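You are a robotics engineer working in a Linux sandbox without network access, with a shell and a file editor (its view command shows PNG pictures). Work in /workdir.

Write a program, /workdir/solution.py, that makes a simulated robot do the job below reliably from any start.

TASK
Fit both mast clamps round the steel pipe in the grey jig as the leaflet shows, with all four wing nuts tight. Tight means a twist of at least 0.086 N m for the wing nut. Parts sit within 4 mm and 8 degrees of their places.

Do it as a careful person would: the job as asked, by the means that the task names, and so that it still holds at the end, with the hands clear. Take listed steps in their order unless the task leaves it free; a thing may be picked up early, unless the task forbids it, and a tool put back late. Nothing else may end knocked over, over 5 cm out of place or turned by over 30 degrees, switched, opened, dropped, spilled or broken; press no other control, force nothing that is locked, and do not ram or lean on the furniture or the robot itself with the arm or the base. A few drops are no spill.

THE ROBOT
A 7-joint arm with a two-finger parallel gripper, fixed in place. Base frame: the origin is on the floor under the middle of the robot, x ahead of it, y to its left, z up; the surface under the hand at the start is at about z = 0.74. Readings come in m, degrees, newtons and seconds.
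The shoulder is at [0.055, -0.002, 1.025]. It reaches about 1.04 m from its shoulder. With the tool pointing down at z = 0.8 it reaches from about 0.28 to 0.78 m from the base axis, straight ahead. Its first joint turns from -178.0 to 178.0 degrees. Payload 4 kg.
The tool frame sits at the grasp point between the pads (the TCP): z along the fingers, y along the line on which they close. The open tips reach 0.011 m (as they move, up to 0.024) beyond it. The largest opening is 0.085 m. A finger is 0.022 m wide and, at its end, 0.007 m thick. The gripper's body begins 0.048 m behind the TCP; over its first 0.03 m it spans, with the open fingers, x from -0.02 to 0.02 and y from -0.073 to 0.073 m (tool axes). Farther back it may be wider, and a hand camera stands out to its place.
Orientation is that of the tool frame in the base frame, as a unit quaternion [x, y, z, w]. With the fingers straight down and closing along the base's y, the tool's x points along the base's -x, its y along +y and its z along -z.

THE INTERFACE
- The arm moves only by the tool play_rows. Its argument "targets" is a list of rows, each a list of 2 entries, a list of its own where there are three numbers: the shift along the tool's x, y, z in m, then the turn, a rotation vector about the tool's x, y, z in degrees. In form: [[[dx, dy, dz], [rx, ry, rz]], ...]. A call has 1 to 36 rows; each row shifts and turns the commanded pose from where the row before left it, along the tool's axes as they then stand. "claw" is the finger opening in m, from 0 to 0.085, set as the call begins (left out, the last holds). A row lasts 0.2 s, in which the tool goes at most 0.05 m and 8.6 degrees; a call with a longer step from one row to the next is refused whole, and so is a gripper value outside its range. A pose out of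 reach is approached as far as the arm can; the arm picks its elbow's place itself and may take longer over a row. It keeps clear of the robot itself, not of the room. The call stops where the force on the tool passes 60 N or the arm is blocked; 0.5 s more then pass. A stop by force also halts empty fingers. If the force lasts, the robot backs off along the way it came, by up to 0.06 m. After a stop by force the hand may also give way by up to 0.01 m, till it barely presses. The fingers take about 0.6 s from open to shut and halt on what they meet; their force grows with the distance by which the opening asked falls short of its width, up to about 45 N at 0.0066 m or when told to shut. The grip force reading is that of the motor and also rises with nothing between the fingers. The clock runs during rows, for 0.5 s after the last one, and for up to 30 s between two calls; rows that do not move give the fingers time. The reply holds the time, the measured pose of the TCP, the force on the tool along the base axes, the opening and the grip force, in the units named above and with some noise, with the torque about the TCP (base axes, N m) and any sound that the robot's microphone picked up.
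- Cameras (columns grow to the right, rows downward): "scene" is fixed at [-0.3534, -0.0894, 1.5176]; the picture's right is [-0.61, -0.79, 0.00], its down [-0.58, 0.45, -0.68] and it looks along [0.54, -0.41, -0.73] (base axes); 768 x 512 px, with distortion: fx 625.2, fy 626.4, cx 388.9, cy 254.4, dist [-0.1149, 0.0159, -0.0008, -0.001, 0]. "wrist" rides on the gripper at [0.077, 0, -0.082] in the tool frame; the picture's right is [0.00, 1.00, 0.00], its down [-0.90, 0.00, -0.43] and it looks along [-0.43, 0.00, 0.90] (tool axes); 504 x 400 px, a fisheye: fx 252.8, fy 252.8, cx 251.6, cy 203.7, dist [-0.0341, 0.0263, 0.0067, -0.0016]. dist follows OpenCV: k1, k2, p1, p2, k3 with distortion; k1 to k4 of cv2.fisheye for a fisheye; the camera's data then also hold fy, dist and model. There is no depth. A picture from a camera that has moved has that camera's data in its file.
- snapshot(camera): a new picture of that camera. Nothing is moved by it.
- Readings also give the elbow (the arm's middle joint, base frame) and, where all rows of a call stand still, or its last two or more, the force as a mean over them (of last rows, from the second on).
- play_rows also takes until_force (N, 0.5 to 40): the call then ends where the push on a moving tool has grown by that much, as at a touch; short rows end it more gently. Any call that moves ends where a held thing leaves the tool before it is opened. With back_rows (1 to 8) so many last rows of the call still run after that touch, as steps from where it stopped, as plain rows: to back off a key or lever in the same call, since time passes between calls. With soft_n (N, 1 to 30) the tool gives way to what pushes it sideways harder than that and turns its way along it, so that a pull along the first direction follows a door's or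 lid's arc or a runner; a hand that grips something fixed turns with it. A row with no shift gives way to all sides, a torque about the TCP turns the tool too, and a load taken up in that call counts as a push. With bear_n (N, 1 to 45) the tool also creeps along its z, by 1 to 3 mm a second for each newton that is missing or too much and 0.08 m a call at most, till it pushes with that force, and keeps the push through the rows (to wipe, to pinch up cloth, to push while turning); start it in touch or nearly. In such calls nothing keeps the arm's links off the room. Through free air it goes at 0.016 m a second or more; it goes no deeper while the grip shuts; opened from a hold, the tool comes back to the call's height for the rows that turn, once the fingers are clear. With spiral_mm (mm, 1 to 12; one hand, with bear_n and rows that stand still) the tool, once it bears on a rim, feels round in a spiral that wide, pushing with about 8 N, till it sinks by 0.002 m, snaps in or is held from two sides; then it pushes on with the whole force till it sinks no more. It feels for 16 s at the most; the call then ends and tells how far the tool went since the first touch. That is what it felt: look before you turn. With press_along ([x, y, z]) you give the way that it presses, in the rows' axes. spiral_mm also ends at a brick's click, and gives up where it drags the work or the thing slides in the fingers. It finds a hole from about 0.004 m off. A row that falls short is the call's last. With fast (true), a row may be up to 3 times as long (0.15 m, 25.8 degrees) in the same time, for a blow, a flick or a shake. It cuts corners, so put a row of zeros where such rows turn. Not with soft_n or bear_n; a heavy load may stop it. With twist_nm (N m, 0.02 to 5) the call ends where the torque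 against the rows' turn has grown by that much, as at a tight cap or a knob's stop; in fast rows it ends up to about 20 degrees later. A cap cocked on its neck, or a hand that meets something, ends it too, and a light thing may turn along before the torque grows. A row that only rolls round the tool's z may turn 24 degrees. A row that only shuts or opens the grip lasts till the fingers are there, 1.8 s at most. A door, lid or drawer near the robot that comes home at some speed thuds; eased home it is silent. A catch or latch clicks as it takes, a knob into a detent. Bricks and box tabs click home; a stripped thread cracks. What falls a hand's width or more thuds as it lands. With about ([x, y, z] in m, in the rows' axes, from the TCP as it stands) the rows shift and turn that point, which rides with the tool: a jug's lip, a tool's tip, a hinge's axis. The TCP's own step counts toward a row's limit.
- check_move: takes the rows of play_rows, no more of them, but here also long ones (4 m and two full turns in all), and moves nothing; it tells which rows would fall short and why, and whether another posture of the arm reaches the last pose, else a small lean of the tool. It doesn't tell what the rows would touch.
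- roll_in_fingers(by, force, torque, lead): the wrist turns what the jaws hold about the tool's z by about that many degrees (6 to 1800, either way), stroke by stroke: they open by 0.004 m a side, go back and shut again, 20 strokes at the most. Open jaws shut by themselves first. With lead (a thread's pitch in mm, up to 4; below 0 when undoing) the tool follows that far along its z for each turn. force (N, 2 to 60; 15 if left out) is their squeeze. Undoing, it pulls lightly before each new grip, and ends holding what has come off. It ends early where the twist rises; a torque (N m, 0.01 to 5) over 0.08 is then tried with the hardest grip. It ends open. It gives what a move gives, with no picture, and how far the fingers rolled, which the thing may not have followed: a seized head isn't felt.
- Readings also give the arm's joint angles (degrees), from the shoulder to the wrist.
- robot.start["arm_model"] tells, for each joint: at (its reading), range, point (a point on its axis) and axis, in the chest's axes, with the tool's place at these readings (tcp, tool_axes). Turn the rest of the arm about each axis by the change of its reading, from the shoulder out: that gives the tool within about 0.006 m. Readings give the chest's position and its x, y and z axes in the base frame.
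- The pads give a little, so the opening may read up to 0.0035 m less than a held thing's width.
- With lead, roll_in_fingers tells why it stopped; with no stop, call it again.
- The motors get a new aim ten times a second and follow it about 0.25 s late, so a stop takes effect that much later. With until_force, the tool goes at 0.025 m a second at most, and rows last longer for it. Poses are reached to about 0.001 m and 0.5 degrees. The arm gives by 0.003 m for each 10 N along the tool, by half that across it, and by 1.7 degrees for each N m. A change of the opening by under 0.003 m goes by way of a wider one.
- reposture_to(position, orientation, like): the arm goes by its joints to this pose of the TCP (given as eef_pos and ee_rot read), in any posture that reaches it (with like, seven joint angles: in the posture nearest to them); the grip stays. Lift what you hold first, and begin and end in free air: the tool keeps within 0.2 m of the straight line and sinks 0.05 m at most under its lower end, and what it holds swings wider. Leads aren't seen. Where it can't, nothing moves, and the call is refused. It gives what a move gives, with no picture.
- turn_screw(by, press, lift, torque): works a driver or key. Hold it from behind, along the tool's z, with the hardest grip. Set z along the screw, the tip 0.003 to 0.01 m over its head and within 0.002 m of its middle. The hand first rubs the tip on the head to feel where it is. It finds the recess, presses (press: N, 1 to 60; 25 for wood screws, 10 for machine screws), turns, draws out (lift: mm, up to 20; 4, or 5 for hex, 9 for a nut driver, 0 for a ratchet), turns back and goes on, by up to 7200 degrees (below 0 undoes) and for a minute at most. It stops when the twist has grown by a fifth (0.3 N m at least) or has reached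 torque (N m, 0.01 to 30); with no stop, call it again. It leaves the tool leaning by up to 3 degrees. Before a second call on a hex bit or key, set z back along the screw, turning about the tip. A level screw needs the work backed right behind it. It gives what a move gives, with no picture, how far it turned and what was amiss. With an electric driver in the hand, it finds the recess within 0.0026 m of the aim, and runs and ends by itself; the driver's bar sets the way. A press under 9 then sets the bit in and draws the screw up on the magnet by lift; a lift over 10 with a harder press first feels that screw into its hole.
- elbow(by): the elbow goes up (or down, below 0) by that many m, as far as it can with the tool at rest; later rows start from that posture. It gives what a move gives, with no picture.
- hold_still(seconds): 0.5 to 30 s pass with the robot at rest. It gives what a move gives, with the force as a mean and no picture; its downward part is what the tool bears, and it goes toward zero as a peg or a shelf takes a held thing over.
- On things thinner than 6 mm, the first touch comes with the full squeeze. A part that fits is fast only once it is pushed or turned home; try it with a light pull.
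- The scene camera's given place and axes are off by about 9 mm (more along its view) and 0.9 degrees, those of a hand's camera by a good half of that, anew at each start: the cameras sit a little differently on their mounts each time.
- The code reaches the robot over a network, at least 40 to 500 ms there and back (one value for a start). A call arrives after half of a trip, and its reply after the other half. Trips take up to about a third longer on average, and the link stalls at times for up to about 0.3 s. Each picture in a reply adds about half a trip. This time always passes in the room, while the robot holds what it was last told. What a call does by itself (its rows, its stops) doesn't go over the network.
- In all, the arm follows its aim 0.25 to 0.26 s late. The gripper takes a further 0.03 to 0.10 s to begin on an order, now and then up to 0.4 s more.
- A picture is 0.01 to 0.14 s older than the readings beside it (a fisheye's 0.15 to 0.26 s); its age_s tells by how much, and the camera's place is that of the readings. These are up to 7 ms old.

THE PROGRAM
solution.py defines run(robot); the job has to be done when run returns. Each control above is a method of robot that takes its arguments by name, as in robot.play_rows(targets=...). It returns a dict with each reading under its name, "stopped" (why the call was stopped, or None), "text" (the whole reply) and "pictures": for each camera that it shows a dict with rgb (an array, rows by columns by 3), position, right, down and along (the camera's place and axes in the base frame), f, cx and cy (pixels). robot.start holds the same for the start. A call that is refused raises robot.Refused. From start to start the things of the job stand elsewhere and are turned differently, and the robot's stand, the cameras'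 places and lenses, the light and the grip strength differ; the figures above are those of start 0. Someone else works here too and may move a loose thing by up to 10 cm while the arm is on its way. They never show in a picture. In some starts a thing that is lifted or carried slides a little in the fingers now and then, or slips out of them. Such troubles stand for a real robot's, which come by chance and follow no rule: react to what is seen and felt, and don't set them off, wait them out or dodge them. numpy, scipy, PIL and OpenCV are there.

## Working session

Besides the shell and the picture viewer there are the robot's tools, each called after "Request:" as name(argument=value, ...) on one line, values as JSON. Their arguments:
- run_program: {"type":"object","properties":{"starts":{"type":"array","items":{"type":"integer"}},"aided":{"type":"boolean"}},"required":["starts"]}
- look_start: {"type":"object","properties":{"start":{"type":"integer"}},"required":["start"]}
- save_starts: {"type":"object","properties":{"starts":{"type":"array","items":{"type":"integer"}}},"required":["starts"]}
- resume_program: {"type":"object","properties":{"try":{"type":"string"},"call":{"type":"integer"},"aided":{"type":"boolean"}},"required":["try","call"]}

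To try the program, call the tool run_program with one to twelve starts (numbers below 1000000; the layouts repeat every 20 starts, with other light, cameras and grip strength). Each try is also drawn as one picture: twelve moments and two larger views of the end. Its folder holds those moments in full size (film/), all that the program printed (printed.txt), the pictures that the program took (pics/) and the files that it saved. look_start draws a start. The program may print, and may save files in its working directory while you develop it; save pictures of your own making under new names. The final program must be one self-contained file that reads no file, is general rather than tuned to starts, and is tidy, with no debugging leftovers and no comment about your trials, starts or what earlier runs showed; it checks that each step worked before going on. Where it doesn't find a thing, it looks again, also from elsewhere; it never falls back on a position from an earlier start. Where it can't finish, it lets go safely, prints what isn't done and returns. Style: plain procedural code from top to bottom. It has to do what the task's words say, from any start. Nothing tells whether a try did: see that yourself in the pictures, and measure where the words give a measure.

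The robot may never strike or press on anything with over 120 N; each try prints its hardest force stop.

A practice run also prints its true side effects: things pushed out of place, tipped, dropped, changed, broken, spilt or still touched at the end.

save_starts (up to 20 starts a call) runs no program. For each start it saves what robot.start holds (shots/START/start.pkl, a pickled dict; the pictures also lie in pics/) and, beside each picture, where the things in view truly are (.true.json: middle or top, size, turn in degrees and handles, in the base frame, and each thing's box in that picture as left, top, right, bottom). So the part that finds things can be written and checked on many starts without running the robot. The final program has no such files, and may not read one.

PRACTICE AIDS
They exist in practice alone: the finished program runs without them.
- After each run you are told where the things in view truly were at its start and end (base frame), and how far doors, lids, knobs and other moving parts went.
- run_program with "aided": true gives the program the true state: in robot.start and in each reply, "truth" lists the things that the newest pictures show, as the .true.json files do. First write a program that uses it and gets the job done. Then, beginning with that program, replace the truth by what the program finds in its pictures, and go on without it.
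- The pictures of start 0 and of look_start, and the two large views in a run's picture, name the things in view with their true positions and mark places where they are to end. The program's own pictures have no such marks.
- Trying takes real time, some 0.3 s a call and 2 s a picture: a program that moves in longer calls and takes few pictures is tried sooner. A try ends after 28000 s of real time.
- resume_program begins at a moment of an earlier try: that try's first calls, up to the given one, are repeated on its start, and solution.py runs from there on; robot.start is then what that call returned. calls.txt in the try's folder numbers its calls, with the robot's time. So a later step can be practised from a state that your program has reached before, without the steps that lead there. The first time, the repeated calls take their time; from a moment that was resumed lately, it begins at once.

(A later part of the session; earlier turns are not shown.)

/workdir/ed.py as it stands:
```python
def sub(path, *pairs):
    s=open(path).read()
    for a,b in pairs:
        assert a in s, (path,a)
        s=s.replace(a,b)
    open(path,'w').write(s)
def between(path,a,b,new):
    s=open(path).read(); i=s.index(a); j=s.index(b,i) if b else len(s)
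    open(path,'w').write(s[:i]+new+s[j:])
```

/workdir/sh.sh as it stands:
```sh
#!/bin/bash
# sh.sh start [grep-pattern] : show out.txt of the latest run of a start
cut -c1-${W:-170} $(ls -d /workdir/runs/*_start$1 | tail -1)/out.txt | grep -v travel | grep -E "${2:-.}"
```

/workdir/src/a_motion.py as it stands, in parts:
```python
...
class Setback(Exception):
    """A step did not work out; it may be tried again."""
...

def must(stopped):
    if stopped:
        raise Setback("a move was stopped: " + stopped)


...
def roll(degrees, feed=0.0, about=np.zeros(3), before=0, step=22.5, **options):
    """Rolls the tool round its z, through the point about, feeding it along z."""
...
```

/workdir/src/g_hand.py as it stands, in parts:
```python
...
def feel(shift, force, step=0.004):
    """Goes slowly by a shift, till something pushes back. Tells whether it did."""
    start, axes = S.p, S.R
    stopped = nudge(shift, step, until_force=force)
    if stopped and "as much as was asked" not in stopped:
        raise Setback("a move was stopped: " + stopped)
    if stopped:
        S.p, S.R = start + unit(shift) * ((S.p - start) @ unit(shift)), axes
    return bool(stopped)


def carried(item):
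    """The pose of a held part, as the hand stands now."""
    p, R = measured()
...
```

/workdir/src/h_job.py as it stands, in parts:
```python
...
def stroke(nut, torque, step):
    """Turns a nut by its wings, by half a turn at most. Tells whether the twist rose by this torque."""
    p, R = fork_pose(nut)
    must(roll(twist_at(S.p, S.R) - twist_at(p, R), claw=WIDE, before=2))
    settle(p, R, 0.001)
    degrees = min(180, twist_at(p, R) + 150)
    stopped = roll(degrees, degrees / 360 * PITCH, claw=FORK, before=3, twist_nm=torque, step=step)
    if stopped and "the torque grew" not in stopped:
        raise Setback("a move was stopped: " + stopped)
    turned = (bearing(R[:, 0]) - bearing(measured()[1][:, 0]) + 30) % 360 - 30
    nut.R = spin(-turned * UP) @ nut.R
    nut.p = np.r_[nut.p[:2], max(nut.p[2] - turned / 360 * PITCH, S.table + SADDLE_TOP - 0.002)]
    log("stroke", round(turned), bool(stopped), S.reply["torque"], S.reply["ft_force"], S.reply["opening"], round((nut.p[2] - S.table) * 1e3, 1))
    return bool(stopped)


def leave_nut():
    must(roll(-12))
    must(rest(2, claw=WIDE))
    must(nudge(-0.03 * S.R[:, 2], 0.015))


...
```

Request:
run_program(starts=[20,23,25,34,21,24], aided=true)

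```text
start 20: the program ran to its end; ended at 1545 s after 749 calls; force stops 0; side effects: none; picture: runs/022_start20/film.png
truly, at the start (base frame, m): grey clamp jig middle [0.159, -0.514, 0.773], turned 143.0 degrees; short steel pipe middle [0.449, -0.653, 0.77], turned -170.0 degrees; u-bolt middle [0.483, -0.545, 0.758], turned 100.0 degrees; pipe saddle middle [-0.113, -0.641, 0.756], turned -34.0 degrees; u-bolt middle [0.38, -0.563, 0.758], turned 100.0 degrees; pipe saddle middle [-0.045, -0.403, 0.752], turned 54.0 degrees; wing nut middle [0.004, -0.477, 0.75], turned 99.0 degrees; wing nut middle [-0.094, -0.47, 0.75], turned 13.0 degrees; wing nut middle [0.008, -0.708, 0.75], turned -143.0 degrees; wing nut middle [-0.188, -0.626, 0.754], turned -93.0 degrees; red saddle tray middle [-0.13, -0.608, 0.746], turned 180.0 degrees
truly, at the end (base frame, m): grey clamp jig middle [0.159, -0.514, 0.773], turned 143.0 degrees; short steel pipe middle [0.158, -0.514, 0.784], turned 143.0 degrees; u-bolt middle [0.2, -0.546, 0.79], turned -38.0 degrees; pipe saddle middle [0.199, -0.546, 0.807], turned -37.0 degrees; u-bolt middle [0.117, -0.483, 0.79], turned 142.0 degrees; pipe saddle middle [0.117, -0.483, 0.807], turned -37.0 degrees; wing nut middle [0.099, -0.506, 0.828], turned -71.0 degrees; wing nut middle [0.134, -0.461, 0.83], turned -117.0 degrees; wing nut middle [0.217, -0.524, 0.83], turned -130.0 degrees; wing nut middle [0.182, -0.569, 0.828], turned 129.0 degrees; red saddle tray middle [-0.13, -0.608, 0.746], turned 180.0 degrees; mast clamps leaflet middle [0.155, -0.838, 0.873], turned 180.0 degrees
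1335.9 a move was stopped: stopped in row 1: the held thing left the tool; the commanded pose is now the measured one
Both clamps are fitted and tight.

start 23: the program ran to its end; ended at 1550 s after 874 calls; force stops 0; side effects: none; picture: runs/022_start23/film.png
truly, at the start (base frame, m): grey clamp jig middle [0.54, 0.133, 0.773], turned -178.0 degrees; short steel pipe middle [0.693, 0.335, 0.77], turned -92.0 degrees; u-bolt middle [0.594, 0.389, 0.758], turned 178.0 degrees; pipe saddle middle [0.592, -0.389, 0.752], turned 91.0 degrees; u-bolt middle [0.591, 0.285, 0.758], turned 178.0 degrees; pipe saddle middle [0.673, -0.257, 0.756], turned -100.0 degrees; wing nut middle [0.622, -0.029, 0.75], turned -84.0 degrees; wing nut middle [0.81, -0.211, 0.75], turned 95.0 degrees; wing nut middle [0.5, -0.048, 0.75], turned -72.0 degrees; wing nut middle [0.727, 0.009, 0.75], turned -144.0 degrees; red pipe tray middle [0.639, 0.336, 0.749], turned -92.0 degrees
truly, at the end (base frame, m): grey clamp jig middle [0.54, 0.133, 0.773], turned -178.0 degrees; short steel pipe middle [0.541, 0.133, 0.784], turned -178.0 degrees; u-bolt middle [0.488, 0.131, 0.79], turned -179.0 degrees; pipe saddle middle [0.593, 0.135, 0.807], turned -178.0 degrees; u-bolt middle [0.592, 0.135, 0.79], turned 2.0 degrees; pipe saddle middle [0.488, 0.132, 0.807], turned 2.0 degrees; wing nut middle [0.593, 0.107, 0.829], turned -93.0 degrees; wing nut middle [0.488, 0.104, 0.829], turned 70.0 degrees; wing nut middle [0.591, 0.164, 0.828], turned -178.0 degrees; wing nut middle [0.487, 0.161, 0.828], turned 40.0 degrees; red pipe tray middle [0.639, 0.336, 0.749], turned -92.0 degrees; mast clamps leaflet middle [0.89, 0.064, 0.873], turned -94.0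 degrees; red saddle tray middle [0.644, -0.206, 0.746], turned -100.0 degrees
Both clamps are fitted and tight.

start 25: the program ran to its end; ended at 1559 s after 855 calls; force stops 0; side effects: none; picture: runs/022_start25/film.png
truly, at the start (base frame, m): grey clamp jig middle [0.749, 0.036, 0.773], turned -70.0 degrees; short steel pipe middle [0.804, 0.296, 0.77], turned -86.0 degrees; u-bolt middle [0.7, 0.34, 0.758], turned -176.0 degrees; pipe saddle middle [0.84, -0.237, 0.756], turned 33.0 degrees; u-bolt middle [0.708, 0.237, 0.758], turned -176.0 degrees; pipe saddle middle [0.856, -0.378, 0.754], turned 100.0 degrees; wing nut middle [0.612, -0.316, 0.75], turned 134.0 degrees; wing nut middle [0.683, -0.162, 0.75], turned 21.0 degrees; wing nut middle [0.601, -0.263, 0.75], turned -165.0 degrees; wing nut middle [0.646, -0.395, 0.75], turned 76.0 degrees
truly, at the end (base frame, m): grey clamp jig middle [0.749, 0.036, 0.773], turned -70.0 degrees; short steel pipe middle [0.749, 0.036, 0.784], turned 110.0 degrees; pipe saddle middle [0.731, 0.085, 0.807], turned 110.0 degrees; u-bolt middle [0.731, 0.085, 0.79], turned -71.0 degrees; pipe saddle middle [0.766, -0.013, 0.807], turned 110.0 degrees; wing nut middle [0.758, 0.094, 0.829], turned -118.0 degrees; wing nut middle [0.739, -0.023, 0.828], turned 176.0 degrees; wing nut middle [0.704, 0.075, 0.828], turned 30.0 degrees; wing nut middle [0.792, -0.004, 0.829], turned 93.0 degrees
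233.1 a move was stopped: stopped in row 4: the held thing left the tool; the commanded pose is now the measured one
Both clamps are fitted and tight.

start 34: the program ran to its end; ended at 1654 s after 812 calls; force stops 0; side effects: none; picture: runs/022_start34/film.png
truly, at the start (base frame, m): grey clamp jig middle [0.317, 0.356, 0.773], turned 131.0 degrees; short steel pipe middle [0.092, 0.527, 0.764], turned 151.0 degrees; u-bolt middle [0.126, 0.684, 0.758], turned -135.0 degrees; pipe saddle middle [0.423, 0.236, 0.754], turned 143.0 degrees; u-bolt middle [0.199, 0.61, 0.758], turned -135.0 degrees; pipe saddle middle [0.677, 0.309, 0.755], turned 131.0 degrees; wing nut middle [0.66, 0.211, 0.754], turned -115.0 degrees; wing nut middle [0.641, 0.098, 0.75], turned -141.0 degrees; wing nut middle [0.51, 0.369, 0.75], turned 82.0 degrees; wing nut middle [0.488, 0.206, 0.75], turned -14.0 degrees; red saddle tray middle [0.593, 0.267, 0.746], turned -45.0 degrees
truly, at the end (base frame, m): grey clamp jig middle [0.318, 0.356, 0.773], turned 131.0 degrees; short steel pipe middle [0.318, 0.356, 0.784], turned 131.0 degrees; u-bolt middle [0.352, 0.316, 0.79], turned 130.0 degrees; pipe saddle middle [0.283, 0.396, 0.807], turned 131.0 degrees; u-bolt middle [0.284, 0.395, 0.79], turned 131.0 degrees; pipe saddle middle [0.352, 0.317, 0.807], turned 131.0 degrees; wing nut middle [0.374, 0.335, 0.828], turned -78.0 degrees; wing nut middle [0.33, 0.298, 0.829], turned 71.0 degrees; wing nut middle [0.306, 0.414, 0.828], turned 167.0 degrees; wing nut middle [0.263, 0.377, 0.829], turned -153.0 degrees; red saddle tray middle [0.593, 0.268, 0.746], turned -45.0 degrees; mast clamps leaflet middle [0.58, 0.614, 0.873], turned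 -47.0 degrees
Both clamps are fitted and tight.

start 21: the program ran to its end; ended at 1461 s after 834 calls; force stops 0; side effects: none; picture: runs/022_start21/film.png
truly, at the start (base frame, m): grey clamp jig middle [0.678, -0.095, 0.773], turned -90.0 degrees; short steel pipe middle [0.535, 0.115, 0.764], turned 91.0 degrees; u-bolt middle [0.67, 0.241, 0.758], turned 179.0 degrees; pipe saddle middle [0.571, -0.519, 0.752], turned 81.0 degrees; u-bolt middle [0.668, 0.137, 0.758], turned 179.0 degrees; pipe saddle middle [0.628, -0.346, 0.754], turned 85.0 degrees; wing nut middle [0.775, -0.176, 0.75], turned 93.0 degrees; wing nut middle [0.778, -0.116, 0.75], turned -86.0 degrees; wing nut middle [0.554, -0.13, 0.75], turned -26.0 degrees; wing nut middle [0.643, -0.29, 0.754], turned -8.0 degrees; red pipe tray middle [0.715, 0.188, 0.749], turned -91.0 degrees
truly, at the end (base frame, m): grey clamp jig middle [0.663, -0.069, 0.773], turned -90.0 degrees; short steel pipe middle [0.663, -0.069, 0.784], turned 90.0 degrees; u-bolt middle [0.663, -0.121, 0.79], turned 89.0 degrees; pipe saddle middle [0.663, -0.121, 0.807], turned 90.0 degrees; u-bolt middle [0.663, -0.017, 0.79], turned 89.0 degrees; pipe saddle middle [0.663, -0.017, 0.807], turned 90.0 degrees; wing nut middle [0.69, -0.122, 0.829], turned -140.0 degrees; wing nut middle [0.633, -0.121, 0.828], turned -169.0 degrees; wing nut middle [0.634, -0.017, 0.829], turned -163.0 degrees; wing nut middle [0.691, -0.018, 0.829], turned 33.0 degrees; red pipe tray middle [0.715, 0.188, 0.749], turned -91.0 degrees
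1114.6 a move was stopped: stopped in row 2: the held thing left the tool; the commanded pose is now the measured one
Both clamps are fitted and tight.

start 24: the program ran to its end; ended at 1343 s after 789 calls; force stops 0; side effects: none; picture: runs/022_start24/film.png
truly, at the start (base frame, m): grey clamp jig middle [0.609, -0.043, 0.773], turned -73.0 degrees; short steel pipe middle [0.756, 0.237, 0.77], turned -95.0 degrees; u-bolt middle [0.661, 0.298, 0.758], turned 175.0 degrees; pipe saddle middle [0.52, -0.266, 0.752], turned 173.0 degrees; u-bolt middle [0.651, 0.194, 0.758], turned 175.0 degrees; pipe saddle middle [0.674, -0.386, 0.756], turned 175.0 degrees; wing nut middle [0.527, -0.435, 0.75], turned 39.0 degrees; wing nut middle [0.764, -0.234, 0.754], turned 29.0 degrees; wing nut middle [0.575, -0.246, 0.75], turned -176.0 degrees; wing nut middle [0.662, -0.296, 0.754], turned 32.0 degrees
truly, at the end (base frame, m): grey clamp jig middle [0.609, -0.043, 0.773], turned -73.0 degrees; short steel pipe middle [0.609, -0.042, 0.784], turned 107.0 degrees; u-bolt middle [0.624, -0.093, 0.79], turned 106.0 degrees; pipe saddle middle [0.593, 0.006, 0.807], turned -73.0 degrees; u-bolt middle [0.594, 0.007, 0.79], turned 107.0 degrees; pipe saddle middle [0.624, -0.093, 0.807], turned -73.0 degrees; wing nut middle [0.619, 0.014, 0.83], turned 145.0 degrees; wing nut middle [0.65, -0.085, 0.83], turned 134.0 degrees; wing nut middle [0.565, -0.002, 0.827], turned 33.0 degrees; wing nut middle [0.595, -0.101, 0.828], turned -167.0 degrees; red pipe tray middle [0.701, 0.242, 0.749], turned -95.0 degrees
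Both clamps are fitted and tight.
```

```bash
cd /workdir && rm -rf src_021 && cp -r src src_022 && W=150 ./sh.sh 21 'jig|SETBACK|##' | head -70; ls runs/022_start21
```

```text
0 p-1 ## survey ()
53 p10 survey [('leaflet', [0.94, -0.083, 0.741], (0.88)), ('jig', [0.663, -0.069, 0.741], (0.82)), ('pipe', [0.535, 0.115, 0.764], (0.86)), ('saddle'
53 p10 ## fit_bolt (1,)
206 p23 jig [ 0.3 -0.3  0. ] -0.19 0.74 0.72 [0.71 0.67]
226 p26 jig [-0.1 -0.3  0. ] -0.06 0.87 0.87 [0.84 0.86]
226 p26 ## fit_bolt (-1,)
314 p35 jig [0.3 0.  0. ] -0.05 0.76 0.76 [0.69 0.85]
336 p38 jig [0.1 0.4 0. ] 0.02 0.89 0.89 [0.86 0.87]
336 p38 ## fit_pipe ()
371 p43 jig [ 0.3 -0.   0. ] 0.02 0.84 0.84 [0.76 0.83]
390 p45 jig [ 0.  -0.3  0. ] -0.01 0.9 0.9 [0.89 0.84]
418 p48 jig [ 0.2 -0.   0. ] 0.01 0.9 0.9 [0.89 0.85]
418 p48 ## fit_saddle (1,)
424 p50 jig [-0.1  0.2  0. ] 0.02 0.88 0.89 [0.86 0.86]
460 p55 jig [ 0.2 -0.   0. ] 0.06 0.91 0.92 [0.86 0.78]
477 p58 jig [-0.3  0.1  0. ] 0.09 0.88 0.88 [0.85 0.86]
477 p58 ## fit_saddle (-1,)
484 p60 jig [0.2 0.2 0. ] -0.06 0.9 0.9 [0.88 0.84]
526 p65 jig [ 0.  -0.6  0. ] 0.08 0.91 0.9 [0.85 0.78]
546 p68 jig [-0.  -0.1  0. ] 0.03 0.9 0.9 [0.88 0.84]
546 p68 ## fit_nut (1, 1)
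552 p70 jig [ 0.  -0.2  0. ] -0.02 0.91 0.91 [0.88 0.85]
589 p75 jig [0.2 0.4 0. ] 0.03 0.9 0.9 [0.86 0.82]
711 p75 ## fit_nut (1, -1)
721 p77 jig [0.  0.1 0. ] -0.04 0.9 0.9 [0.87 0.79]
756 p82 jig [0.  0.2 0. ] 0.07 0.91 0.91 [0.87 0.81]
901 p82 ## fit_nut (-1, 1)
910 p84 jig [-0.1 -0.1  0. ] 0.02 0.9 0.9 [0.88 0.81]
953 p89 jig [0.4 0.2 0. ] -0.04 0.9 0.89 [0.87 0.77]
1072 p89 ## fit_nut (-1, -1)
1081 p91 jig [-0.1  0.1  0. ] -0.02 0.89 0.89 [0.87 0.84]
1115 p95 SETBACK a move was stopped: stopped in row 2: the held thing left the tool; the commanded pose is now the measured one
1120 p95 ## fit_nut (-1, -1)
1128 p97 jig [ 0.2 -0.2  0. ] -0.01 0.9 0.9 [0.87 0.79]
1161 p102 jig [0.1 0.2 0. ] -0.07 0.9 0.9 [0.86 0.74]
1295 p102 ## tighten_nut (1, 1)
1305 p103 jig [0.2 0.2 0. ] 0.13 0.9 0.9 [0.86 0.81]
1319 p103 ## tighten_nut (1, -1)
1323 p104 jig [0.1 0.2 0. ] 0.14 0.9 0.9 [0.85 0.83]
1336 p104 ## tighten_nut (-1, 1)
1340 p105 jig [ 0.2 -0.   0. ] 0.11 0.9 0.9 [0.86 0.75]
1354 p105 ## tighten_nut (-1, -1)
1358 p106 jig [-0.2  0.2  0. ] 0.17 0.88 0.88 [0.84 0.78]
1371 p106 ## tighten_nut (1, 1)
1374 p107 jig [0.1 0.  0. ] 0.1 0.91 0.91 [0.86 0.8 ]
1387 p107 ## tighten_nut (1, -1)
1390 p108 jig [-0.  0.  0.] 0.12 0.9 0.9 [0.85 0.82]
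1403 p108 ## tighten_nut (-1, 1)
1406 p109 jig [0.3 0.2 0. ] 0.08 0.9 0.9 [0.86 0.81]
1419 p109 ## tighten_nut (-1, -1)
1422 p110 jig [-0.2 -0.   0. ] 0.19 0.89 0.88 [0.84 0.79]
1438 p110 ## check_assembly ()
1444 p112 jig [0.1 0.1 0. ] 0.07 0.9 0.9 [0.88 0.85]
1450 p114 jig [ 0. -0.  0.] 0.0 0.9 0.9 [0.88 0.84]
1457 p116 jig [-0. -0.  0.] 0.0 0.9 0.9 [0.88 0.83]
1457 p116 ## withdraw ()
calls.txt
film
film.png
log.pkl
out.txt
pics
printed.txt
rows.txt
solution.py
```

```bash
cd /workdir && for s in 20 21; do echo == $s; W=150 ./sh.sh $s | grep -B7 -A9 SETBACK; done
```

```text
== 20
1281 p89 stroke 180 False [-0.02, -0.02, 0.03] [-0.1, -0.3, 0.1] 0.0192 80.5
1293 p89 stroke 180 False [0.01, 0.04, 0.0] [0.0, -0.1, 0.5] 0.0193 79.9
1303 p89 stroke 180 False [0.0, -0.01, -0.01] [0.4, -1.5, -0.3] 0.0192 79.3
1313 p89 stroke 105 True [0.02, -0.01, -0.01] [0.0, 0.4, 0.5] 0.0192 78.9
1317 p89 ## tighten_nut (1, 1)
1322 p90 jig [0.1 0.4 0. ] 0.02 0.87 0.87 [0.84 0.72]
1334 p90 stroke 35 True [0.0, -0.06, 0.04] [0.0, 1.1, 0.0] 0.0204 79.1
1336 p90 SETBACK a move was stopped: stopped in row 1: the held thing left the tool; the commanded pose is now the measured one
1342 p90 ## tighten_nut (1, 1)
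1345 p91 jig [-0.3  0.6  0. ] 0.15 0.85 0.84 [0.82 0.76]
1355 p91 stroke 13 True [-0.01, -0.02, 0.05] [-0.3, 0.5, -0.1] 0.0193 79.1
1360 p91 ## tighten_nut (1, -1)
1366 p92 jig [0.9 0.4 0. ] 0.09 0.83 0.81 [0.77 0.8 ]
1376 p92 stroke 9 True [0.02, 0.0, 0.01] [0.0, 0.1, -0.1] 0.019 78.9
1380 p92 ## tighten_nut (-1, 1)
1387 p93 jig [-0.1 -0.3  0. ] -0.05 0.88 0.88 [0.84 0.8 ]
1398 p93 stroke 35 True [0.0, 0.03, 0.05] [-0.7, 0.2, 0.3] 0.0204 79.1
== 21
1081 p91 jig [-0.1  0.1  0. ] -0.02 0.89 0.89 [0.87 0.84]
1081 p91 saddle [-1.1  0.4 -1. ] [-0.015  0.036  0.999] 0.83 vs [ 0.4  0.1 -0.4] tilt 1
1081 p91 legs [-51.4   1.6  87.9] [-0.    -0.003  1.   ] 0.63 vs [-2.   0.5  0.5] tilt 2
1091 p93 located nut [ 0.7752 -0.1756  0.7413] [-0.01  0.    1.  ] 0.71 [0.81 0.79] vs [0.2 0.5 0.8] tilt 0
1091 p93 chosen nut 0.0155 3.8 False [ -8.  77.   0.  22.  12.  79. -81.]
1096 p94 before grip nut 0.79 0.79 vs [0.2 0.5 0.9] tilt 0
1109 p95 hold nut 0.0158 0.71 0.71 [-0.1  0.1 -0.3] [ 0.  -0.2 -0. ] vs [ 0.3 -0.1  0.9] tilt 0
1115 p95 SETBACK a move was stopped: stopped in row 2: the held thing left the tool; the commanded pose is now the measured one
1120 p95 ## fit_nut (-1, -1)
1128 p97 jig [ 0.2 -0.2  0. ] -0.01 0.9 0.9 [0.87 0.79]
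1128 p97 saddle [-0.8 -0.9 -0.7] [0.024 0.016 1.   ] 0.84 vs [ 0.5 -0.7 -0.1] tilt 1
1128 p97 legs [-51.4   0.9  87.9] [-0.     0.008  1.   ] 0.64 vs [-0.7  0.4  0.5] tilt 2
1136 p99 located nut [ 0.5244 -0.2957  0.7413] [-0.01  0.01  1.  ] 0.56 [0.71 0.75] vs [0.5 0.2 0.8] tilt 0
1136 p99 chosen nut 0.0155 0.0 True [-33.  51.   0.  82.  -0.  48.  48.]
1142 p100 before grip nut 0.72 0.69 vs [0.5 0.2 0.6] tilt 0
1154 p101 hold nut 0.0156 0.56 0.61 [ 1.  -0.  -1.4] [-0.   9.3 -0. ] vs [0.7 0.5 0.6] tilt 0
1161 p102 hold nut 0.0156 0.59 0.67 [-0.3  0.  -0.9] [ 0.  -0.2 -0. ] vs [-0.4  0.4  0.5] tilt 1
```

```bash
cd /workdir && grep -B6 -A6 SETBACK runs/022_start21/rows.txt | cut -c1-330; echo; grep -B6 -A4 SETBACK runs/022_start20/rows.txt | cut -c1-330;  echo; grep -B5 -A4 SETBACK runs/022_start25/rows.txt | cut -c1-330
```

```text
    1107.8 rows 5 {} [0.7751, -0.1692, 0.8056] e [ 0.4 -0.3 -1. ] [ 0.  -0.   0.3] F [0.2, -0.1, -0.1] [-0.03, 0.0, 0.02] op 0.0158 q [ -7  75   6  20   6  83 -79] [ -8  75   0  20  12  83 -80] 
    1108.7 rows 1 {} [0.7751, -0.1696, 0.8049] e [ 0.4 -0.7 -1.7] [ 0.  -0.   0.3] F [0.2, 0.2, -0.6] [0.0, 0.02, 0.02] op 0.0158 q [ -8  75   6  20   6  83 -79] [ -8  75   0  20  12  83 -80] mean force: [-0.03, 0.22, 0.02]
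hold nut 0.0158 0.71 0.71 [-0.1  0.1 -0.3] [ 0.  -0.2 -0. ] vs [ 0.3 -0.1  0.9] tilt 0
travel 18 0.03 0.0168 top 0.831
    1113.7 rows 19 {} [0.5195, -0.2977, 0.807] e [-0.8 -0.1 -2.1] [0.  0.1 0.5] F [0.5, -0.7, -0.7] [0.01, 0.02, -0.01] op 0.0047 q [-57  47 -32  92  22  38  32] [-38  43   0  93 -15  38  62] 
    1114.6 rows 2 {} [0.5195, -0.298, 0.8066] e [-0.8 -0.4  7.5] [0.1 0.1 0.6] F [0.2, -0.2, -1.2] [0.0, -0.07, 0.03] op 0.0047 q [-57  47 -31  92  22  39  32] [-38  43   0  93 -16  38  62] stopped in row 2: the held thing left the tool; the commanded pose is now the measured one
SETBACK a move was stopped: stopped in row 2: the held thing left the tool; the commanded pose is now the measured one
    1116.1 rows 3 {'claw': 0.0167} [0.52, -0.2982, 0.8066] e [ 0.5 -0.2  0. ] [-0.1 -0.  -0. ] F [-0.4, -0.7, 0.2] [-0.01, 0.03, 0.01] op 0.0168 q [-57  47 -31  92  22  38  32] [-38  43   0  93 -15  38  62] mean force: [0.2, 0.06, 0.0]
    1117.8 rows 5 {} [0.5144, -0.2992, 0.8311] e [ 0.  -0.   0.1] [-0.2  0.1 -0.1] F [0.8, -0.3, 0.4] [0.02, -0.01, -0.02] op 0.0168 q [-58  45 -33  92  21  41  33] [-39  40   0  93 -15  40  61] 
    1119.5 rows 5 {} [0.5148, -0.2993, 0.8609] e [ 0.4 -0.1 -0.1] [-0.2  0.1 -0. ] F [0.1, 0.2, 0.4] [0.0, -0.02, -0.01] op 0.0168 q [-59  42 -34  90  19  45  34] [-39  37   0  91 -14  44  60] 
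## fit_nut (-1, -1)
    1121.2 elbow [0.5148, -0.299, 0.8606] e [ 0.4  0.2 -0.4] [-0.1  0.1 -0.1] F [-0.2, -0.1, 0.0] [0.02, -0.03, 0.02] op 0.0168 q [-49  39 -17  91   2  44  47] [-39  37   0  91 -14  44  60] out of reach, approached as far as the arm can: row 1
travel 8 0.03 0.019 top 0.875

    1328.1 rows 7 {'until_force': 4} [0.0997, -0.5071, 0.851] e [-0.6 -0.5  0.1] [0.2 0.  0.2] F [0.1, -0.3, 0.0] [0.02, -0.01, -0.03] op 0.0483 q [-87  38  -2  90   1  52  30] [-86  38   0  90   0  52  31] 
    1329.7 rows 3 {'claw': 0.048} [0.0997, -0.507, 0.851] e [-0.6 -0.4  0.1] [0.2 0.  0.2] F [-0.3, 0.7, 0.3] [0.01, 0.01, 0.01] op 0.0483 q [-87  38  -2  90   1  52  30] [-86  38   0  90   0  52  31] 
    1331.0 rows 2 {} [0.0997, -0.507, 0.851] e [-0.2  0.1  0. ] [0.2 0.  0.1] F [0.3, -0.8, -0.1] [0.0, 0.0, 0.01] op 0.0483 q [-87  38  -2  90   1  52  30] [-86  38   0  90   0  52  31] 
    1334.5 rows 26 {'claw': 0.019, 'twist_nm': 0.17} [0.0998, -0.5068, 0.8512] e [-0.1  0.3  0.8] [  -0.3   -0.3 -145.4] F [0.0, 1.1, 0.0] [0.0, -0.06, 0.04] op 0.0204 q [-81  38   8  90  -6  53   2] [-86  39   0  89   0  52  -3] stopped in row 8: the torque grew by the amount asked; the commanded pose is now the measured one
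stroke 35 True [0.0, -0.06, 0.04] [0.0, 1.1, 0.0] 0.0204 79.1
    1335.9 rows 1 {} [0.0993, -0.5065, 0.8512] e [-0.5  0.3  0. ] [-0.  -0.2  3.3] F [-0.2, -0.2, -0.8] [0.01, 0.0, 0.02] op 0.0195 q [-82  38   6  90  -5  53  10] [-86  39   0  89   0  53   6] stopped in row 1: the held thing left the tool; the commanded pose is now the measured one
SETBACK a move was stopped: stopped in row 1: the held thing left the tool; the commanded pose is now the measured one
    1337.6 rows 3 {'claw': 0.0315} [0.0992, -0.5064, 0.8512] e [-0.1  0.1  0. ] [0. 0. 0.] F [-0.3, -0.1, 0.0] [0.04, 0.01, -0.01] op 0.0318 q [-82  38   6  90  -5  53  10] [-86  39   0  89   0  53   6] mean force: [0.19, -0.22, 0.08]
    1339.7 rows 5 {} [0.0991, -0.5065, 0.8768] e [-0.1  0.2  0.6] [0. 0. 0.] F [-0.3, -0.4, 0.1] [0.01, -0.01, -0.01] op 0.0318 q [-82  36   6  88  -5  56  10] [-86  37   0  88   0  56   6] 
    1341.7 rows 5 {} [0.0991, -0.5067, 0.9062] e [-0.1  0.   0. ] [0. 0. 0.] F [0.1, 0.8, -0.2] [0.04, -0.01, 0.01] op 0.0318 q [-82  34   7  86  -4  61   9] [-86  34   0  85   0  61   6] 
## tighten_nut (1, 1)

    226.8 rows 2 {} [0.6961, 0.3414, 0.7968] e [ 0.  -0.   0.3] [-0.  -0.1  0.3] F [-0.3, -0.1, -0.8] [0.0, -0.03, -0.01] op 0.0803 q [ 36  66  20  44 -14  65 -20] [ 30  65   0  43   6  64 -29] 
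    229.1 rows 8 {'until_force': 4} [0.6996, 0.3413, 0.7765] e [0.1 0.1 0.8] [ 0.1 -0.2  0.3] F [0.1, 0.7, -0.1] [0.03, -0.01, 0.0] op 0.0803 q [ 36  67  19  43 -14  63 -20] [ 30  67   0  43   6  63 -29] 
    230.2 rows 2 {} [0.6993, 0.3413, 0.7758] e [-0.3  0.1  1. ] [ 0.1 -0.2  0.3] F [0.2, -0.4, -0.4] [0.0, 0.02, 0.04] op 0.0803 q [ 36  68  19  43 -14  63 -20] [ 30  67   0  43   6  62 -29] 
    231.7 rows 3 {'claw': 0.055} [0.6994, 0.3411, 0.776] e [-0.2 -0.1  1.2] [-0.  -0.2  0.3] F [-0.5, -1.0, 0.6] [-0.06, 0.01, 0.02] op 0.0648 q [ 36  68  19  43 -14  63 -20] [ 30  67   0  43   6  63 -29] mean force: [-0.04, -0.21, 0.62]
    233.1 rows 5 {} [0.6989, 0.3404, 0.7871] e [ -0.7  -0.8 -22.7] [ 0.1 -0.   0.2] F [-0.2, 0.2, 2.0] [-0.01, 0.0, 0.04] op 0.0552 q [ 36  66  19  44 -14  64 -20] [ 30  66   0  43   6  63 -29] stopped in row 4: the held thing left the tool; the commanded pose is now the measured one
SETBACK a move was stopped: stopped in row 4: the held thing left the tool; the commanded pose is now the measured one
    234.6 rows 3 {'claw': 0.0672} [0.6989, 0.3402, 0.7864] e [ 0.  -0.2 -0.7] [0. 0. 0.] F [0.2, -0.8, -0.3] [0.0, -0.03, -0.01] op 0.0674 q [ 36  66  19  44 -14  64 -20] [ 30  66   0  43   6  63 -29] mean force: [0.18, 0.14, 0.17]
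    236.3 rows 5 {} [0.6948, 0.3404, 0.8117] e [-0.1 -0.2 -0.1] [0. 0. 0.] F [0.0, -0.3, 0.2] [0.04, -0.02, -0.01] op 0.0674 q [ 36  64  19  44 -14  66 -20] [ 30  64   0  43   5  65 -29] 
    238.0 rows 5 {} [0.6949, 0.3407, 0.8415] e [-0.   0.1 -0.3] [0. 0. 0.] F [0.0, 0.3, -0.4] [0.0, 0.0, 0.02] op 0.0674 q [ 36  63  19  42 -13  70 -21] [ 30  62   0  41   5  69 -28] 
## fit_bolt (-1,)
```

View /workdir/runs/022_start21/film.png

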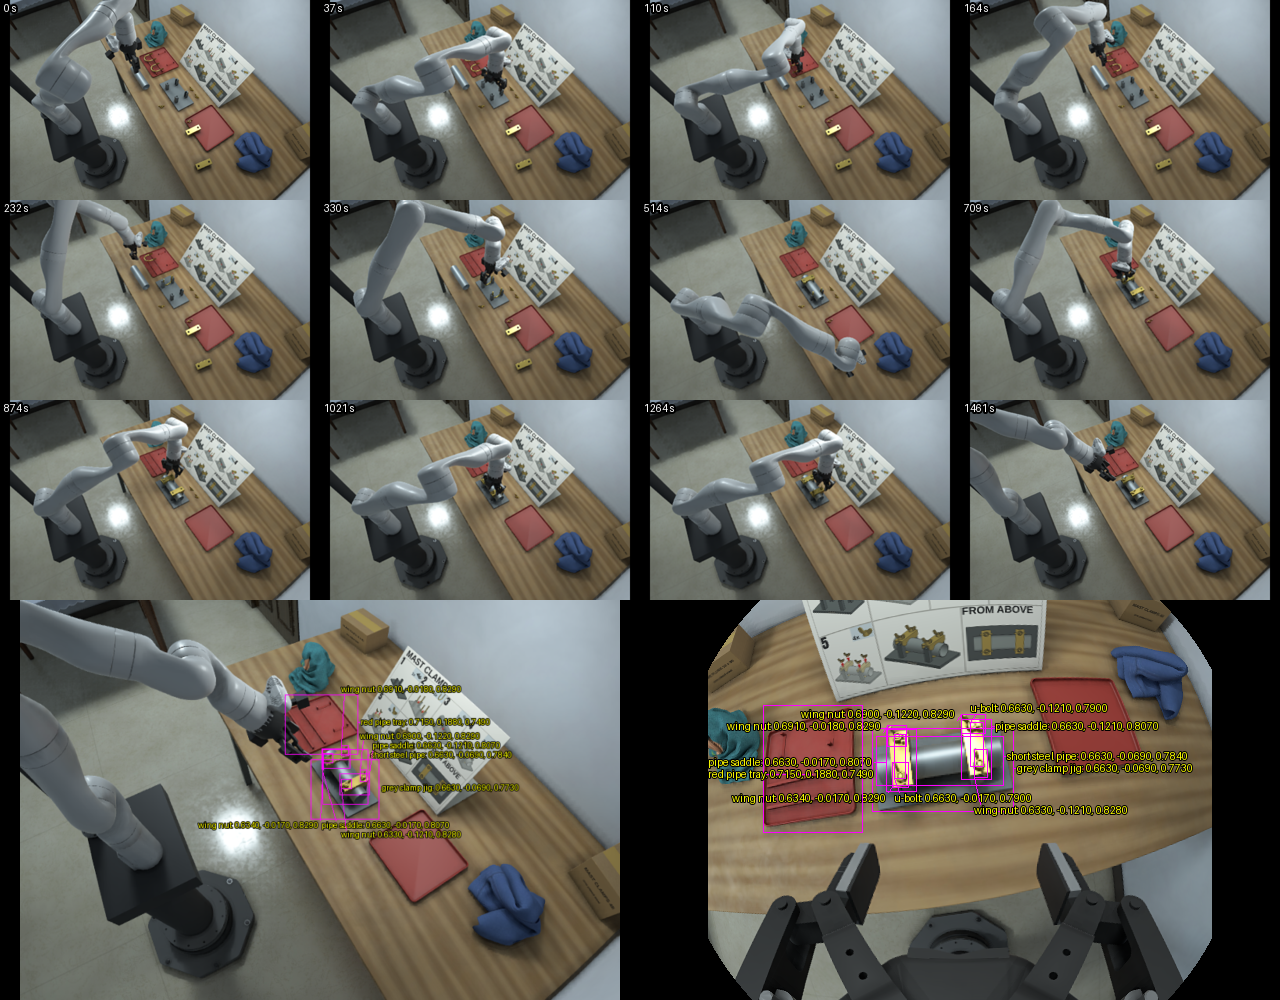

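```bash
cd /workdir && python - <<'E'
from ed import *
sub('src/h_job.py',
("""    if stopped and "the torque grew" not in stopped:
        raise Setback("a move was stopped: " + stopped)
    turned =""","""    tight = "the torque grew" in (stopped or "")
    if not tight:
        must(stopped, "left the tool")
    turned ="""),
("    return bool(stopped)\n\n\ndef leave_nut():\n    must(roll(-12))","    return tight\n\n\ndef leave_nut():\n    must(roll(-12), \"left the tool\")"))
sub('src/a_motion.py',("""def must(stopped):
    if stopped:
""","""def must(stopped, unless=None):
    if stopped and not (unless and unless in stopped):
"""))
sub('src/g_hand.py',("""    if stopped and "as much as was asked" not in stopped:
        raise Setback("a move was stopped: " + stopped)
""","""    must(stopped, "as much as was asked")
"""))
E
python build.py 99 5
```

```text
(no output)
```

Request:
run_program(starts=[46,47,48,49,50,51,52], aided=true)

```text
start 46: the program ran to its end; ended at 424 s after 256 calls; force stops 0; side effects: none; picture: runs/023_start46/film.png
truly, at the start (base frame, m): grey clamp jig middle [0.546, -0.083, 0.773], turned -167.0 degrees; short steel pipe middle [0.513, 0.145, 0.764], turned -82.0 degrees; u-bolt middle [0.612, 0.342, 0.758], turned -180.0 degrees; pipe saddle middle [0.675, -0.291, 0.756], turned -90.0 degrees; u-bolt middle [0.612, 0.238, 0.758], turned -180.0 degrees; pipe saddle middle [0.467, -0.338, 0.752], turned -41.0 degrees; wing nut middle [0.69, -0.376, 0.754], turned 150.0 degrees; wing nut middle [0.555, -0.446, 0.75], turned -135.0 degrees; wing nut middle [0.62, -0.355, 0.754], turned 69.0 degrees; wing nut middle [0.754, -0.136, 0.75], turned -65.0 degrees; red saddle tray middle [0.66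, -0.286, 0.746], turned -86.0 degrees
truly, at the end (base frame, m): grey clamp jig middle [0.615, -0.1, 0.773], turned -170.0 degrees; short steel pipe middle [0.513, 0.145, 0.764], turned -82.0 degrees; u-bolt middle [0.666, -0.09, 0.79], turned 10.0 degrees; pipe saddle middle [0.675, -0.291, 0.756], turned -90.0 degrees; u-bolt middle [0.636, 0.086, 0.744], turned -82.0 degrees; pipe saddle middle [0.467, -0.338, 0.752], turned -41.0 degrees; wing nut middle [0.69, -0.376, 0.754], turned 150.0 degrees; wing nut middle [0.555, -0.446, 0.75], turned -135.0 degrees; wing nut middle [0.62, -0.355, 0.754], turned 69.0 degrees; wing nut middle [0.754, -0.136, 0.75], turned -65.0 degrees; red pipe tray middle [0.658, 0.29, 0.749], turned -90.0 degrees; mast clamps leaflet middle [0.894, 0.041, 0.873], turned -86.0 degrees
55.9 the jig does not show clearly
189.0 no way to grip the bolt
201.2 no way to grip the bolt
215.1 no way to grip the bolt
354.0 no way to grip the bolt
367.3 no way to grip the bolt
382.1 no way to grip the bolt
396.5 no way to grip the bolt
411.1 no way to grip the bolt
Not done: set a U-bolt into the jig; lay the pipe into the U-bolts; set a saddle on a U-bolt; set a saddle on a U-bolt; run a wing nut down; run a wing nut down; run a wing nut down; run a wing nut down; tighten a wing nut; tighten a wing nut; tighten a wing nut; tighten a wing nut; make sure that a wing nut is still tight; make sure that a wing nut is still tight; make sure that a wing nut is still tight; make sure that a wing nut is still tight; look the assembly over

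start 47: the program ran to its end; ended at 723 s after 371 calls; force stops 0; side effects: none; picture: runs/023_start47/film.png
truly, at the start (base frame, m): grey clamp jig middle [0.558, -0.081, 0.773], turned -173.0 degrees; short steel pipe middle [0.708, 0.222, 0.77], turned -91.0 degrees; u-bolt middle [0.608, 0.275, 0.758], turned 179.0 degrees; pipe saddle middle [0.756, -0.335, 0.756], turned 154.0 degrees; u-bolt middle [0.607, 0.171, 0.758], turned 179.0 degrees; pipe saddle middle [0.49, -0.323, 0.752], turned -142.0 degrees; wing nut middle [0.499, 0.047, 0.75], turned -27.0 degrees; wing nut middle [0.491, -0.217, 0.75], turned 14.0 degrees; wing nut middle [0.737, -0.141, 0.75], turned -121.0 degrees; wing nut middle [0.655, -0.367, 0.754], turned 11.0 degrees; red saddle tray middle [0.671, -0.327, 0.746], turned -92.0 degrees
truly, at the end (base frame, m): grey clamp jig middle [0.558, -0.081, 0.773], turned -173.0 degrees; short steel pipe middle [0.558, -0.081, 0.784], turned -173.0 degrees; u-bolt middle [0.507, -0.088, 0.79], turned -173.0 degrees; pipe saddle middle [0.673, -0.244, 0.762], turned -56.0 degrees; u-bolt middle [0.61, -0.075, 0.79], turned 7.0 degrees; pipe saddle middle [0.61, -0.075, 0.807], turned -173.0 degrees; wing nut middle [0.499, 0.047, 0.75], turned -27.0 degrees; wing nut middle [0.491, -0.217, 0.75], turned 14.0 degrees; wing nut middle [0.737, -0.141, 0.75], turned -121.0 degrees; wing nut middle [0.655, -0.367, 0.754], turned 11.0 degrees; red saddle tray middle [0.671, -0.327, 0.746], turned -92.0 degrees; mast clamps leaflet middle [0.892, -0.055, 0.873], turned -91.0 degrees
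565.0 a move was stopped: stopped in row 1: the held thing left the tool; the commanded pose is now the measured one
613.7 a move was stopped: stopped in row 9: the held thing left the tool; the commanded pose is now the measured one
648.0 no way to grip the saddle
675.8 no way to grip the saddle
705.5 no way to grip the saddle
Not done: set a saddle on a U-bolt; run a wing nut down; run a wing nut down; run a wing nut down; run a wing nut down; tighten a wing nut; tighten a wing nut; tighten a wing nut; tighten a wing nut; make sure that a wing nut is still tight; make sure that a wing nut is still tight; make sure that a wing nut is still tight; make sure that a wing nut is still tight; look the assembly over

start 48: the program ran to its end; ended at 1431 s after 823 calls; force stops 0; side effects: none; picture: runs/023_start48/film.png
truly, at the start (base frame, m): grey clamp jig middle [0.562, 0.025, 0.773], turned 81.0 degrees; short steel pipe middle [0.705, 0.271, 0.77], turned -89.0 degrees; u-bolt middle [0.603, 0.322, 0.758], turned -179.0 degrees; pipe saddle middle [0.553, -0.359, 0.754], turned -84.0 degrees; u-bolt middle [0.604, 0.218, 0.758], turned -179.0 degrees; pipe saddle middle [0.52, -0.202, 0.752], turned -28.0 degrees; wing nut middle [0.562, -0.45, 0.75], turned -77.0 degrees; wing nut middle [0.731, -0.289, 0.754], turned -178.0 degrees; wing nut middle [0.779, -0.358, 0.75], turned -74.0 degrees; wing nut middle [0.704, -0.116, 0.75], turned -63.0 degrees; red saddle tray middle [0.658, -0.28, 0.746], turned -90.0 degrees
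truly, at the end (base frame, m): grey clamp jig middle [0.562, 0.025, 0.773], turned 81.0 degrees; short steel pipe middle [0.562, 0.025, 0.784], turned -99.0 degrees; u-bolt middle [0.554, -0.026, 0.79], turned 81.0 degrees; pipe saddle middle [0.554, -0.027, 0.807], turned -99.0 degrees; u-bolt middle [0.57, 0.076, 0.79], turned 81.0 degrees; pipe saddle middle [0.57, 0.077, 0.807], turned -99.0 degrees; wing nut middle [0.597, 0.072, 0.829], turned 148.0 degrees; wing nut middle [0.527, -0.022, 0.829], turned 11.0 degrees; wing nut middle [0.583, -0.031, 0.828], turned 159.0 degrees; wing nut middle [0.541, 0.081, 0.828], turned -138.0 degrees; red pipe tray middle [0.649, 0.271, 0.749], turned -89.0 degrees; mast clamps leaflet middle [0.877, 0.009, 0.873], turned -90.0 degrees
Both clamps are fitted and tight.

start 49: the program ran to its end; ended at 1518 s after 851 calls; force stops 0; side effects: none; picture: runs/023_start49/film.png
truly, at the start (base frame, m): grey clamp jig middle [0.585, -0.072, 0.773], turned 39.0 degrees; short steel pipe middle [0.717, 0.171, 0.77], turned -91.0 degrees; u-bolt middle [0.617, 0.225, 0.758], turned 179.0 degrees; pipe saddle middle [0.474, -0.277, 0.752], turned 119.0 degrees; u-bolt middle [0.615, 0.121, 0.758], turned 179.0 degrees; pipe saddle middle [0.799, -0.431, 0.752], turned -134.0 degrees; wing nut middle [0.684, -0.434, 0.754], turned 166.0 degrees; wing nut middle [0.687, -0.307, 0.754], turned 42.0 degrees; wing nut middle [0.577, -0.22, 0.75], turned 165.0 degrees; wing nut middle [0.545, -0.525, 0.75], turned 143.0 degrees; red pipe tray middle [0.662, 0.172, 0.749], turned -91.0 degrees
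truly, at the end (base frame, m): grey clamp jig middle [0.585, -0.072, 0.773], turned 39.0 degrees; short steel pipe middle [0.584, -0.073, 0.784], turned -141.0 degrees; u-bolt middle [0.544, -0.105, 0.79], turned 39.0 degrees; pipe saddle middle [0.626, -0.039, 0.807], turned 39.0 degrees; u-bolt middle [0.626, -0.039, 0.79], turned 38.0 degrees; pipe saddle middle [0.546, -0.104, 0.807], turned -141.0 degrees; wing nut middle [0.563, -0.128, 0.828], turned -60.0 degrees; wing nut middle [0.643, -0.061, 0.829], turned 138.0 degrees; wing nut middle [0.608, -0.016, 0.828], turned 28.0 degrees; wing nut middle [0.527, -0.083, 0.829], turned -19.0 degrees; mast clamps leaflet middle [0.882, -0.15, 0.873], turned -89.0 degrees; red pipe tray middle [0.662, 0.172, 0.749], turned -91.0 degrees; red saddle tray middle [0.658, -0.38, 0.746], turned -90.0 degrees
Both clamps are fitted and tight.

start 50: the program ran to its end; ended at 224 s after 139 calls; force stops 0; side effects: none; picture: runs/023_start50/film.png
truly, at the start (base frame, m): grey clamp jig middle [0.591, -0.089, 0.773], turned 0.0 degrees; short steel pipe middle [0.672, 0.115, 0.77], turned -86.0 degrees; u-bolt middle [0.567, 0.16, 0.758], turned -176.0 degrees; pipe saddle middle [0.469, -0.253, 0.752], turned 42.0 degrees; u-bolt middle [0.575, 0.056, 0.758], turned -176.0 degrees; pipe saddle middle [0.677, -0.299, 0.752], turned -81.0 degrees; wing nut middle [0.576, -0.281, 0.75], turned -17.0 degrees; wing nut middle [0.426, -0.519, 0.75], turned 174.0 degrees; wing nut middle [0.466, -0.467, 0.75], turned 109.0 degrees; wing nut middle [0.572, -0.575, 0.75], turned 137.0 degrees; red pipe tray middle [0.617, 0.111, 0.749], turned -86.0 degrees; teal t-shirt middle [0.727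, 0.369, 0.777]
truly, at the end (base frame, m): grey clamp jig middle [0.591, -0.089, 0.773], turned 0.0 degrees; short steel pipe middle [0.672, 0.115, 0.77], turned -86.0 degrees; u-bolt middle [0.426, -0.363, 0.744], turned 45.0 degrees; pipe saddle middle [0.469, -0.253, 0.752], turned 42.0 degrees; pipe saddle middle [0.677, -0.299, 0.752], turned -81.0 degrees; wing nut middle [0.576, -0.281, 0.75], turned -17.0 degrees; wing nut middle [0.426, -0.519, 0.75], turned 174.0 degrees; wing nut middle [0.466, -0.467, 0.75], turned 109.0 degrees; wing nut middle [0.572, -0.575, 0.75], turned 137.0 degrees; red saddle tray middle [0.627, -0.434, 0.746], turned -90.0 degrees
122.3 no way to grip the bolt
135.8 no way to grip the bolt
147.4 no way to grip the bolt
202.4 no way to grip the bolt
214.4 no way to grip the bolt
Not done: set a U-bolt into the jig; set a U-bolt into the jig; lay the pipe into the U-bolts; set a saddle on a U-bolt; set a saddle on a U-bolt; run a wing nut down; run a wing nut down; run a wing nut down; run a wing nut down; tighten a wing nut; tighten a wing nut; tighten a wing nut; tighten a wing nut; make sure that a wing nut is still tight; make sure that a wing nut is still tight; make sure that a wing nut is still tight; make sure that a wing nut is still tight; look the assembly over

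start 51: the program ran to its end; ended at 1833 s after 959 calls; force stops 0; side effects: none; picture: runs/023_start51/film.png
truly, at the start (base frame, m): grey clamp jig middle [0.523, 0.005, 0.773], turned -18.0 degrees; short steel pipe middle [0.705, 0.076, 0.764], turned 85.0 degrees; u-bolt middle [0.594, 0.355, 0.758], turned -177.0 degrees; pipe saddle middle [0.788, -0.354, 0.752], turned -2.0 degrees; u-bolt middle [0.599, 0.251, 0.758], turned -177.0 degrees; pipe saddle middle [0.701, -0.166, 0.754], turned 177.0 degrees; wing nut middle [0.56, -0.395, 0.75], turned 125.0 degrees; wing nut middle [0.573, -0.231, 0.754], turned -113.0 degrees; wing nut middle [0.664, -0.372, 0.754], turned 24.0 degrees; wing nut middle [0.491, -0.167, 0.75], turned 177.0 degrees
truly, at the end (base frame, m): grey clamp jig middle [0.523, 0.005, 0.773], turned -18.0 degrees; short steel pipe middle [0.522, 0.006, 0.784], turned -18.0 degrees; u-bolt middle [0.572, -0.011, 0.79], turned 161.0 degrees; pipe saddle middle [0.572, -0.011, 0.807], turned -18.0 degrees; u-bolt middle [0.473, 0.021, 0.79], turned 162.0 degrees; pipe saddle middle [0.472, 0.021, 0.807], turned 162.0 degrees; wing nut middle [0.563, -0.039, 0.828], turned 176.0 degrees; wing nut middle [0.482, 0.047, 0.829], turned 168.0 degrees; wing nut middle [0.581, 0.015, 0.829], turned 61.0 degrees; wing nut middle [0.464, -0.007, 0.828], turned -19.0 degrees; red saddle tray middle [0.658, -0.28, 0.746], turned -90.0 degrees; mast clamps leaflet middle [0.894, -0.018, 0.873], turned -92.0 degrees
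Both clamps are fitted and tight.

start 52: the program ran to its end; ended at 116 s after 80 calls; force stops 0; side effects: none; picture: runs/023_start52/film.png
truly, at the start (base frame, m): grey clamp jig middle [0.437, 0.195, 0.773], turned -55.0 degrees; short steel pipe middle [0.593, 0.471, 0.77], turned -95.0 degrees; u-bolt middle [0.498, 0.532, 0.758], turned 175.0 degrees; pipe saddle middle [0.625, 0.095, 0.752], turned 22.0 degrees; u-bolt middle [0.488, 0.428, 0.758], turned 175.0 degrees; pipe saddle middle [0.592, -0.14, 0.756], turned -123.0 degrees; wing nut middle [0.64, 0.248, 0.75], turned 27.0 degrees; wing nut middle [0.619, 0.196, 0.75], turned 129.0 degrees; wing nut middle [0.676, -0.063, 0.75], turned -73.0 degrees; wing nut middle [0.572, 0.051, 0.75], turned 85.0 degrees; red saddle tray middle [0.558, -0.08, 0.746], turned -90.0 degrees; blue shorts middle [0.682, -0.309, 0.772]
truly, at the end (base frame, m): grey clamp jig middle [0.437, 0.195, 0.773], turned -55.0 degrees; short steel pipe middle [0.593, 0.471, 0.77], turned -95.0 degrees; u-bolt middle [0.498, 0.532, 0.758], turned 175.0 degrees; pipe saddle middle [0.625, 0.095, 0.752], turned 22.0 degrees; u-bolt middle [0.488, 0.428, 0.758], turned 175.0 degrees; pipe saddle middle [0.592, -0.14, 0.756], turned -123.0 degrees; wing nut middle [0.64, 0.248, 0.75], turned 27.0 degrees; wing nut middle [0.619, 0.196, 0.75], turned 129.0 degrees; wing nut middle [0.676, -0.063, 0.75], turned -73.0 degrees; wing nut middle [0.572, 0.051, 0.75], turned 85.0 degrees; red pipe tray middle [0.539, 0.476, 0.749], turned -95.0 degrees
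21.1 a move was stopped: fell short
44.1 a move was stopped: fell short
62.7 a move was stopped: fell short
86.0 a move was stopped: fell short
109.1 a move was stopped: fell short
Not done: find the jig and the parts; set a U-bolt into the jig; set a U-bolt into the jig; lay the pipe into the U-bolts; set a saddle on a U-bolt; set a saddle on a U-bolt; run a wing nut down; run a wing nut down; run a wing nut down; run a wing nut down; tighten a wing nut; tighten a wing nut; tighten a wing nut; tighten a wing nut; make sure that a wing nut is still tight; make sure that a wing nut is still tight; make sure that a wing nut is still tight; make sure that a wing nut is still tight; look the assembly over
```

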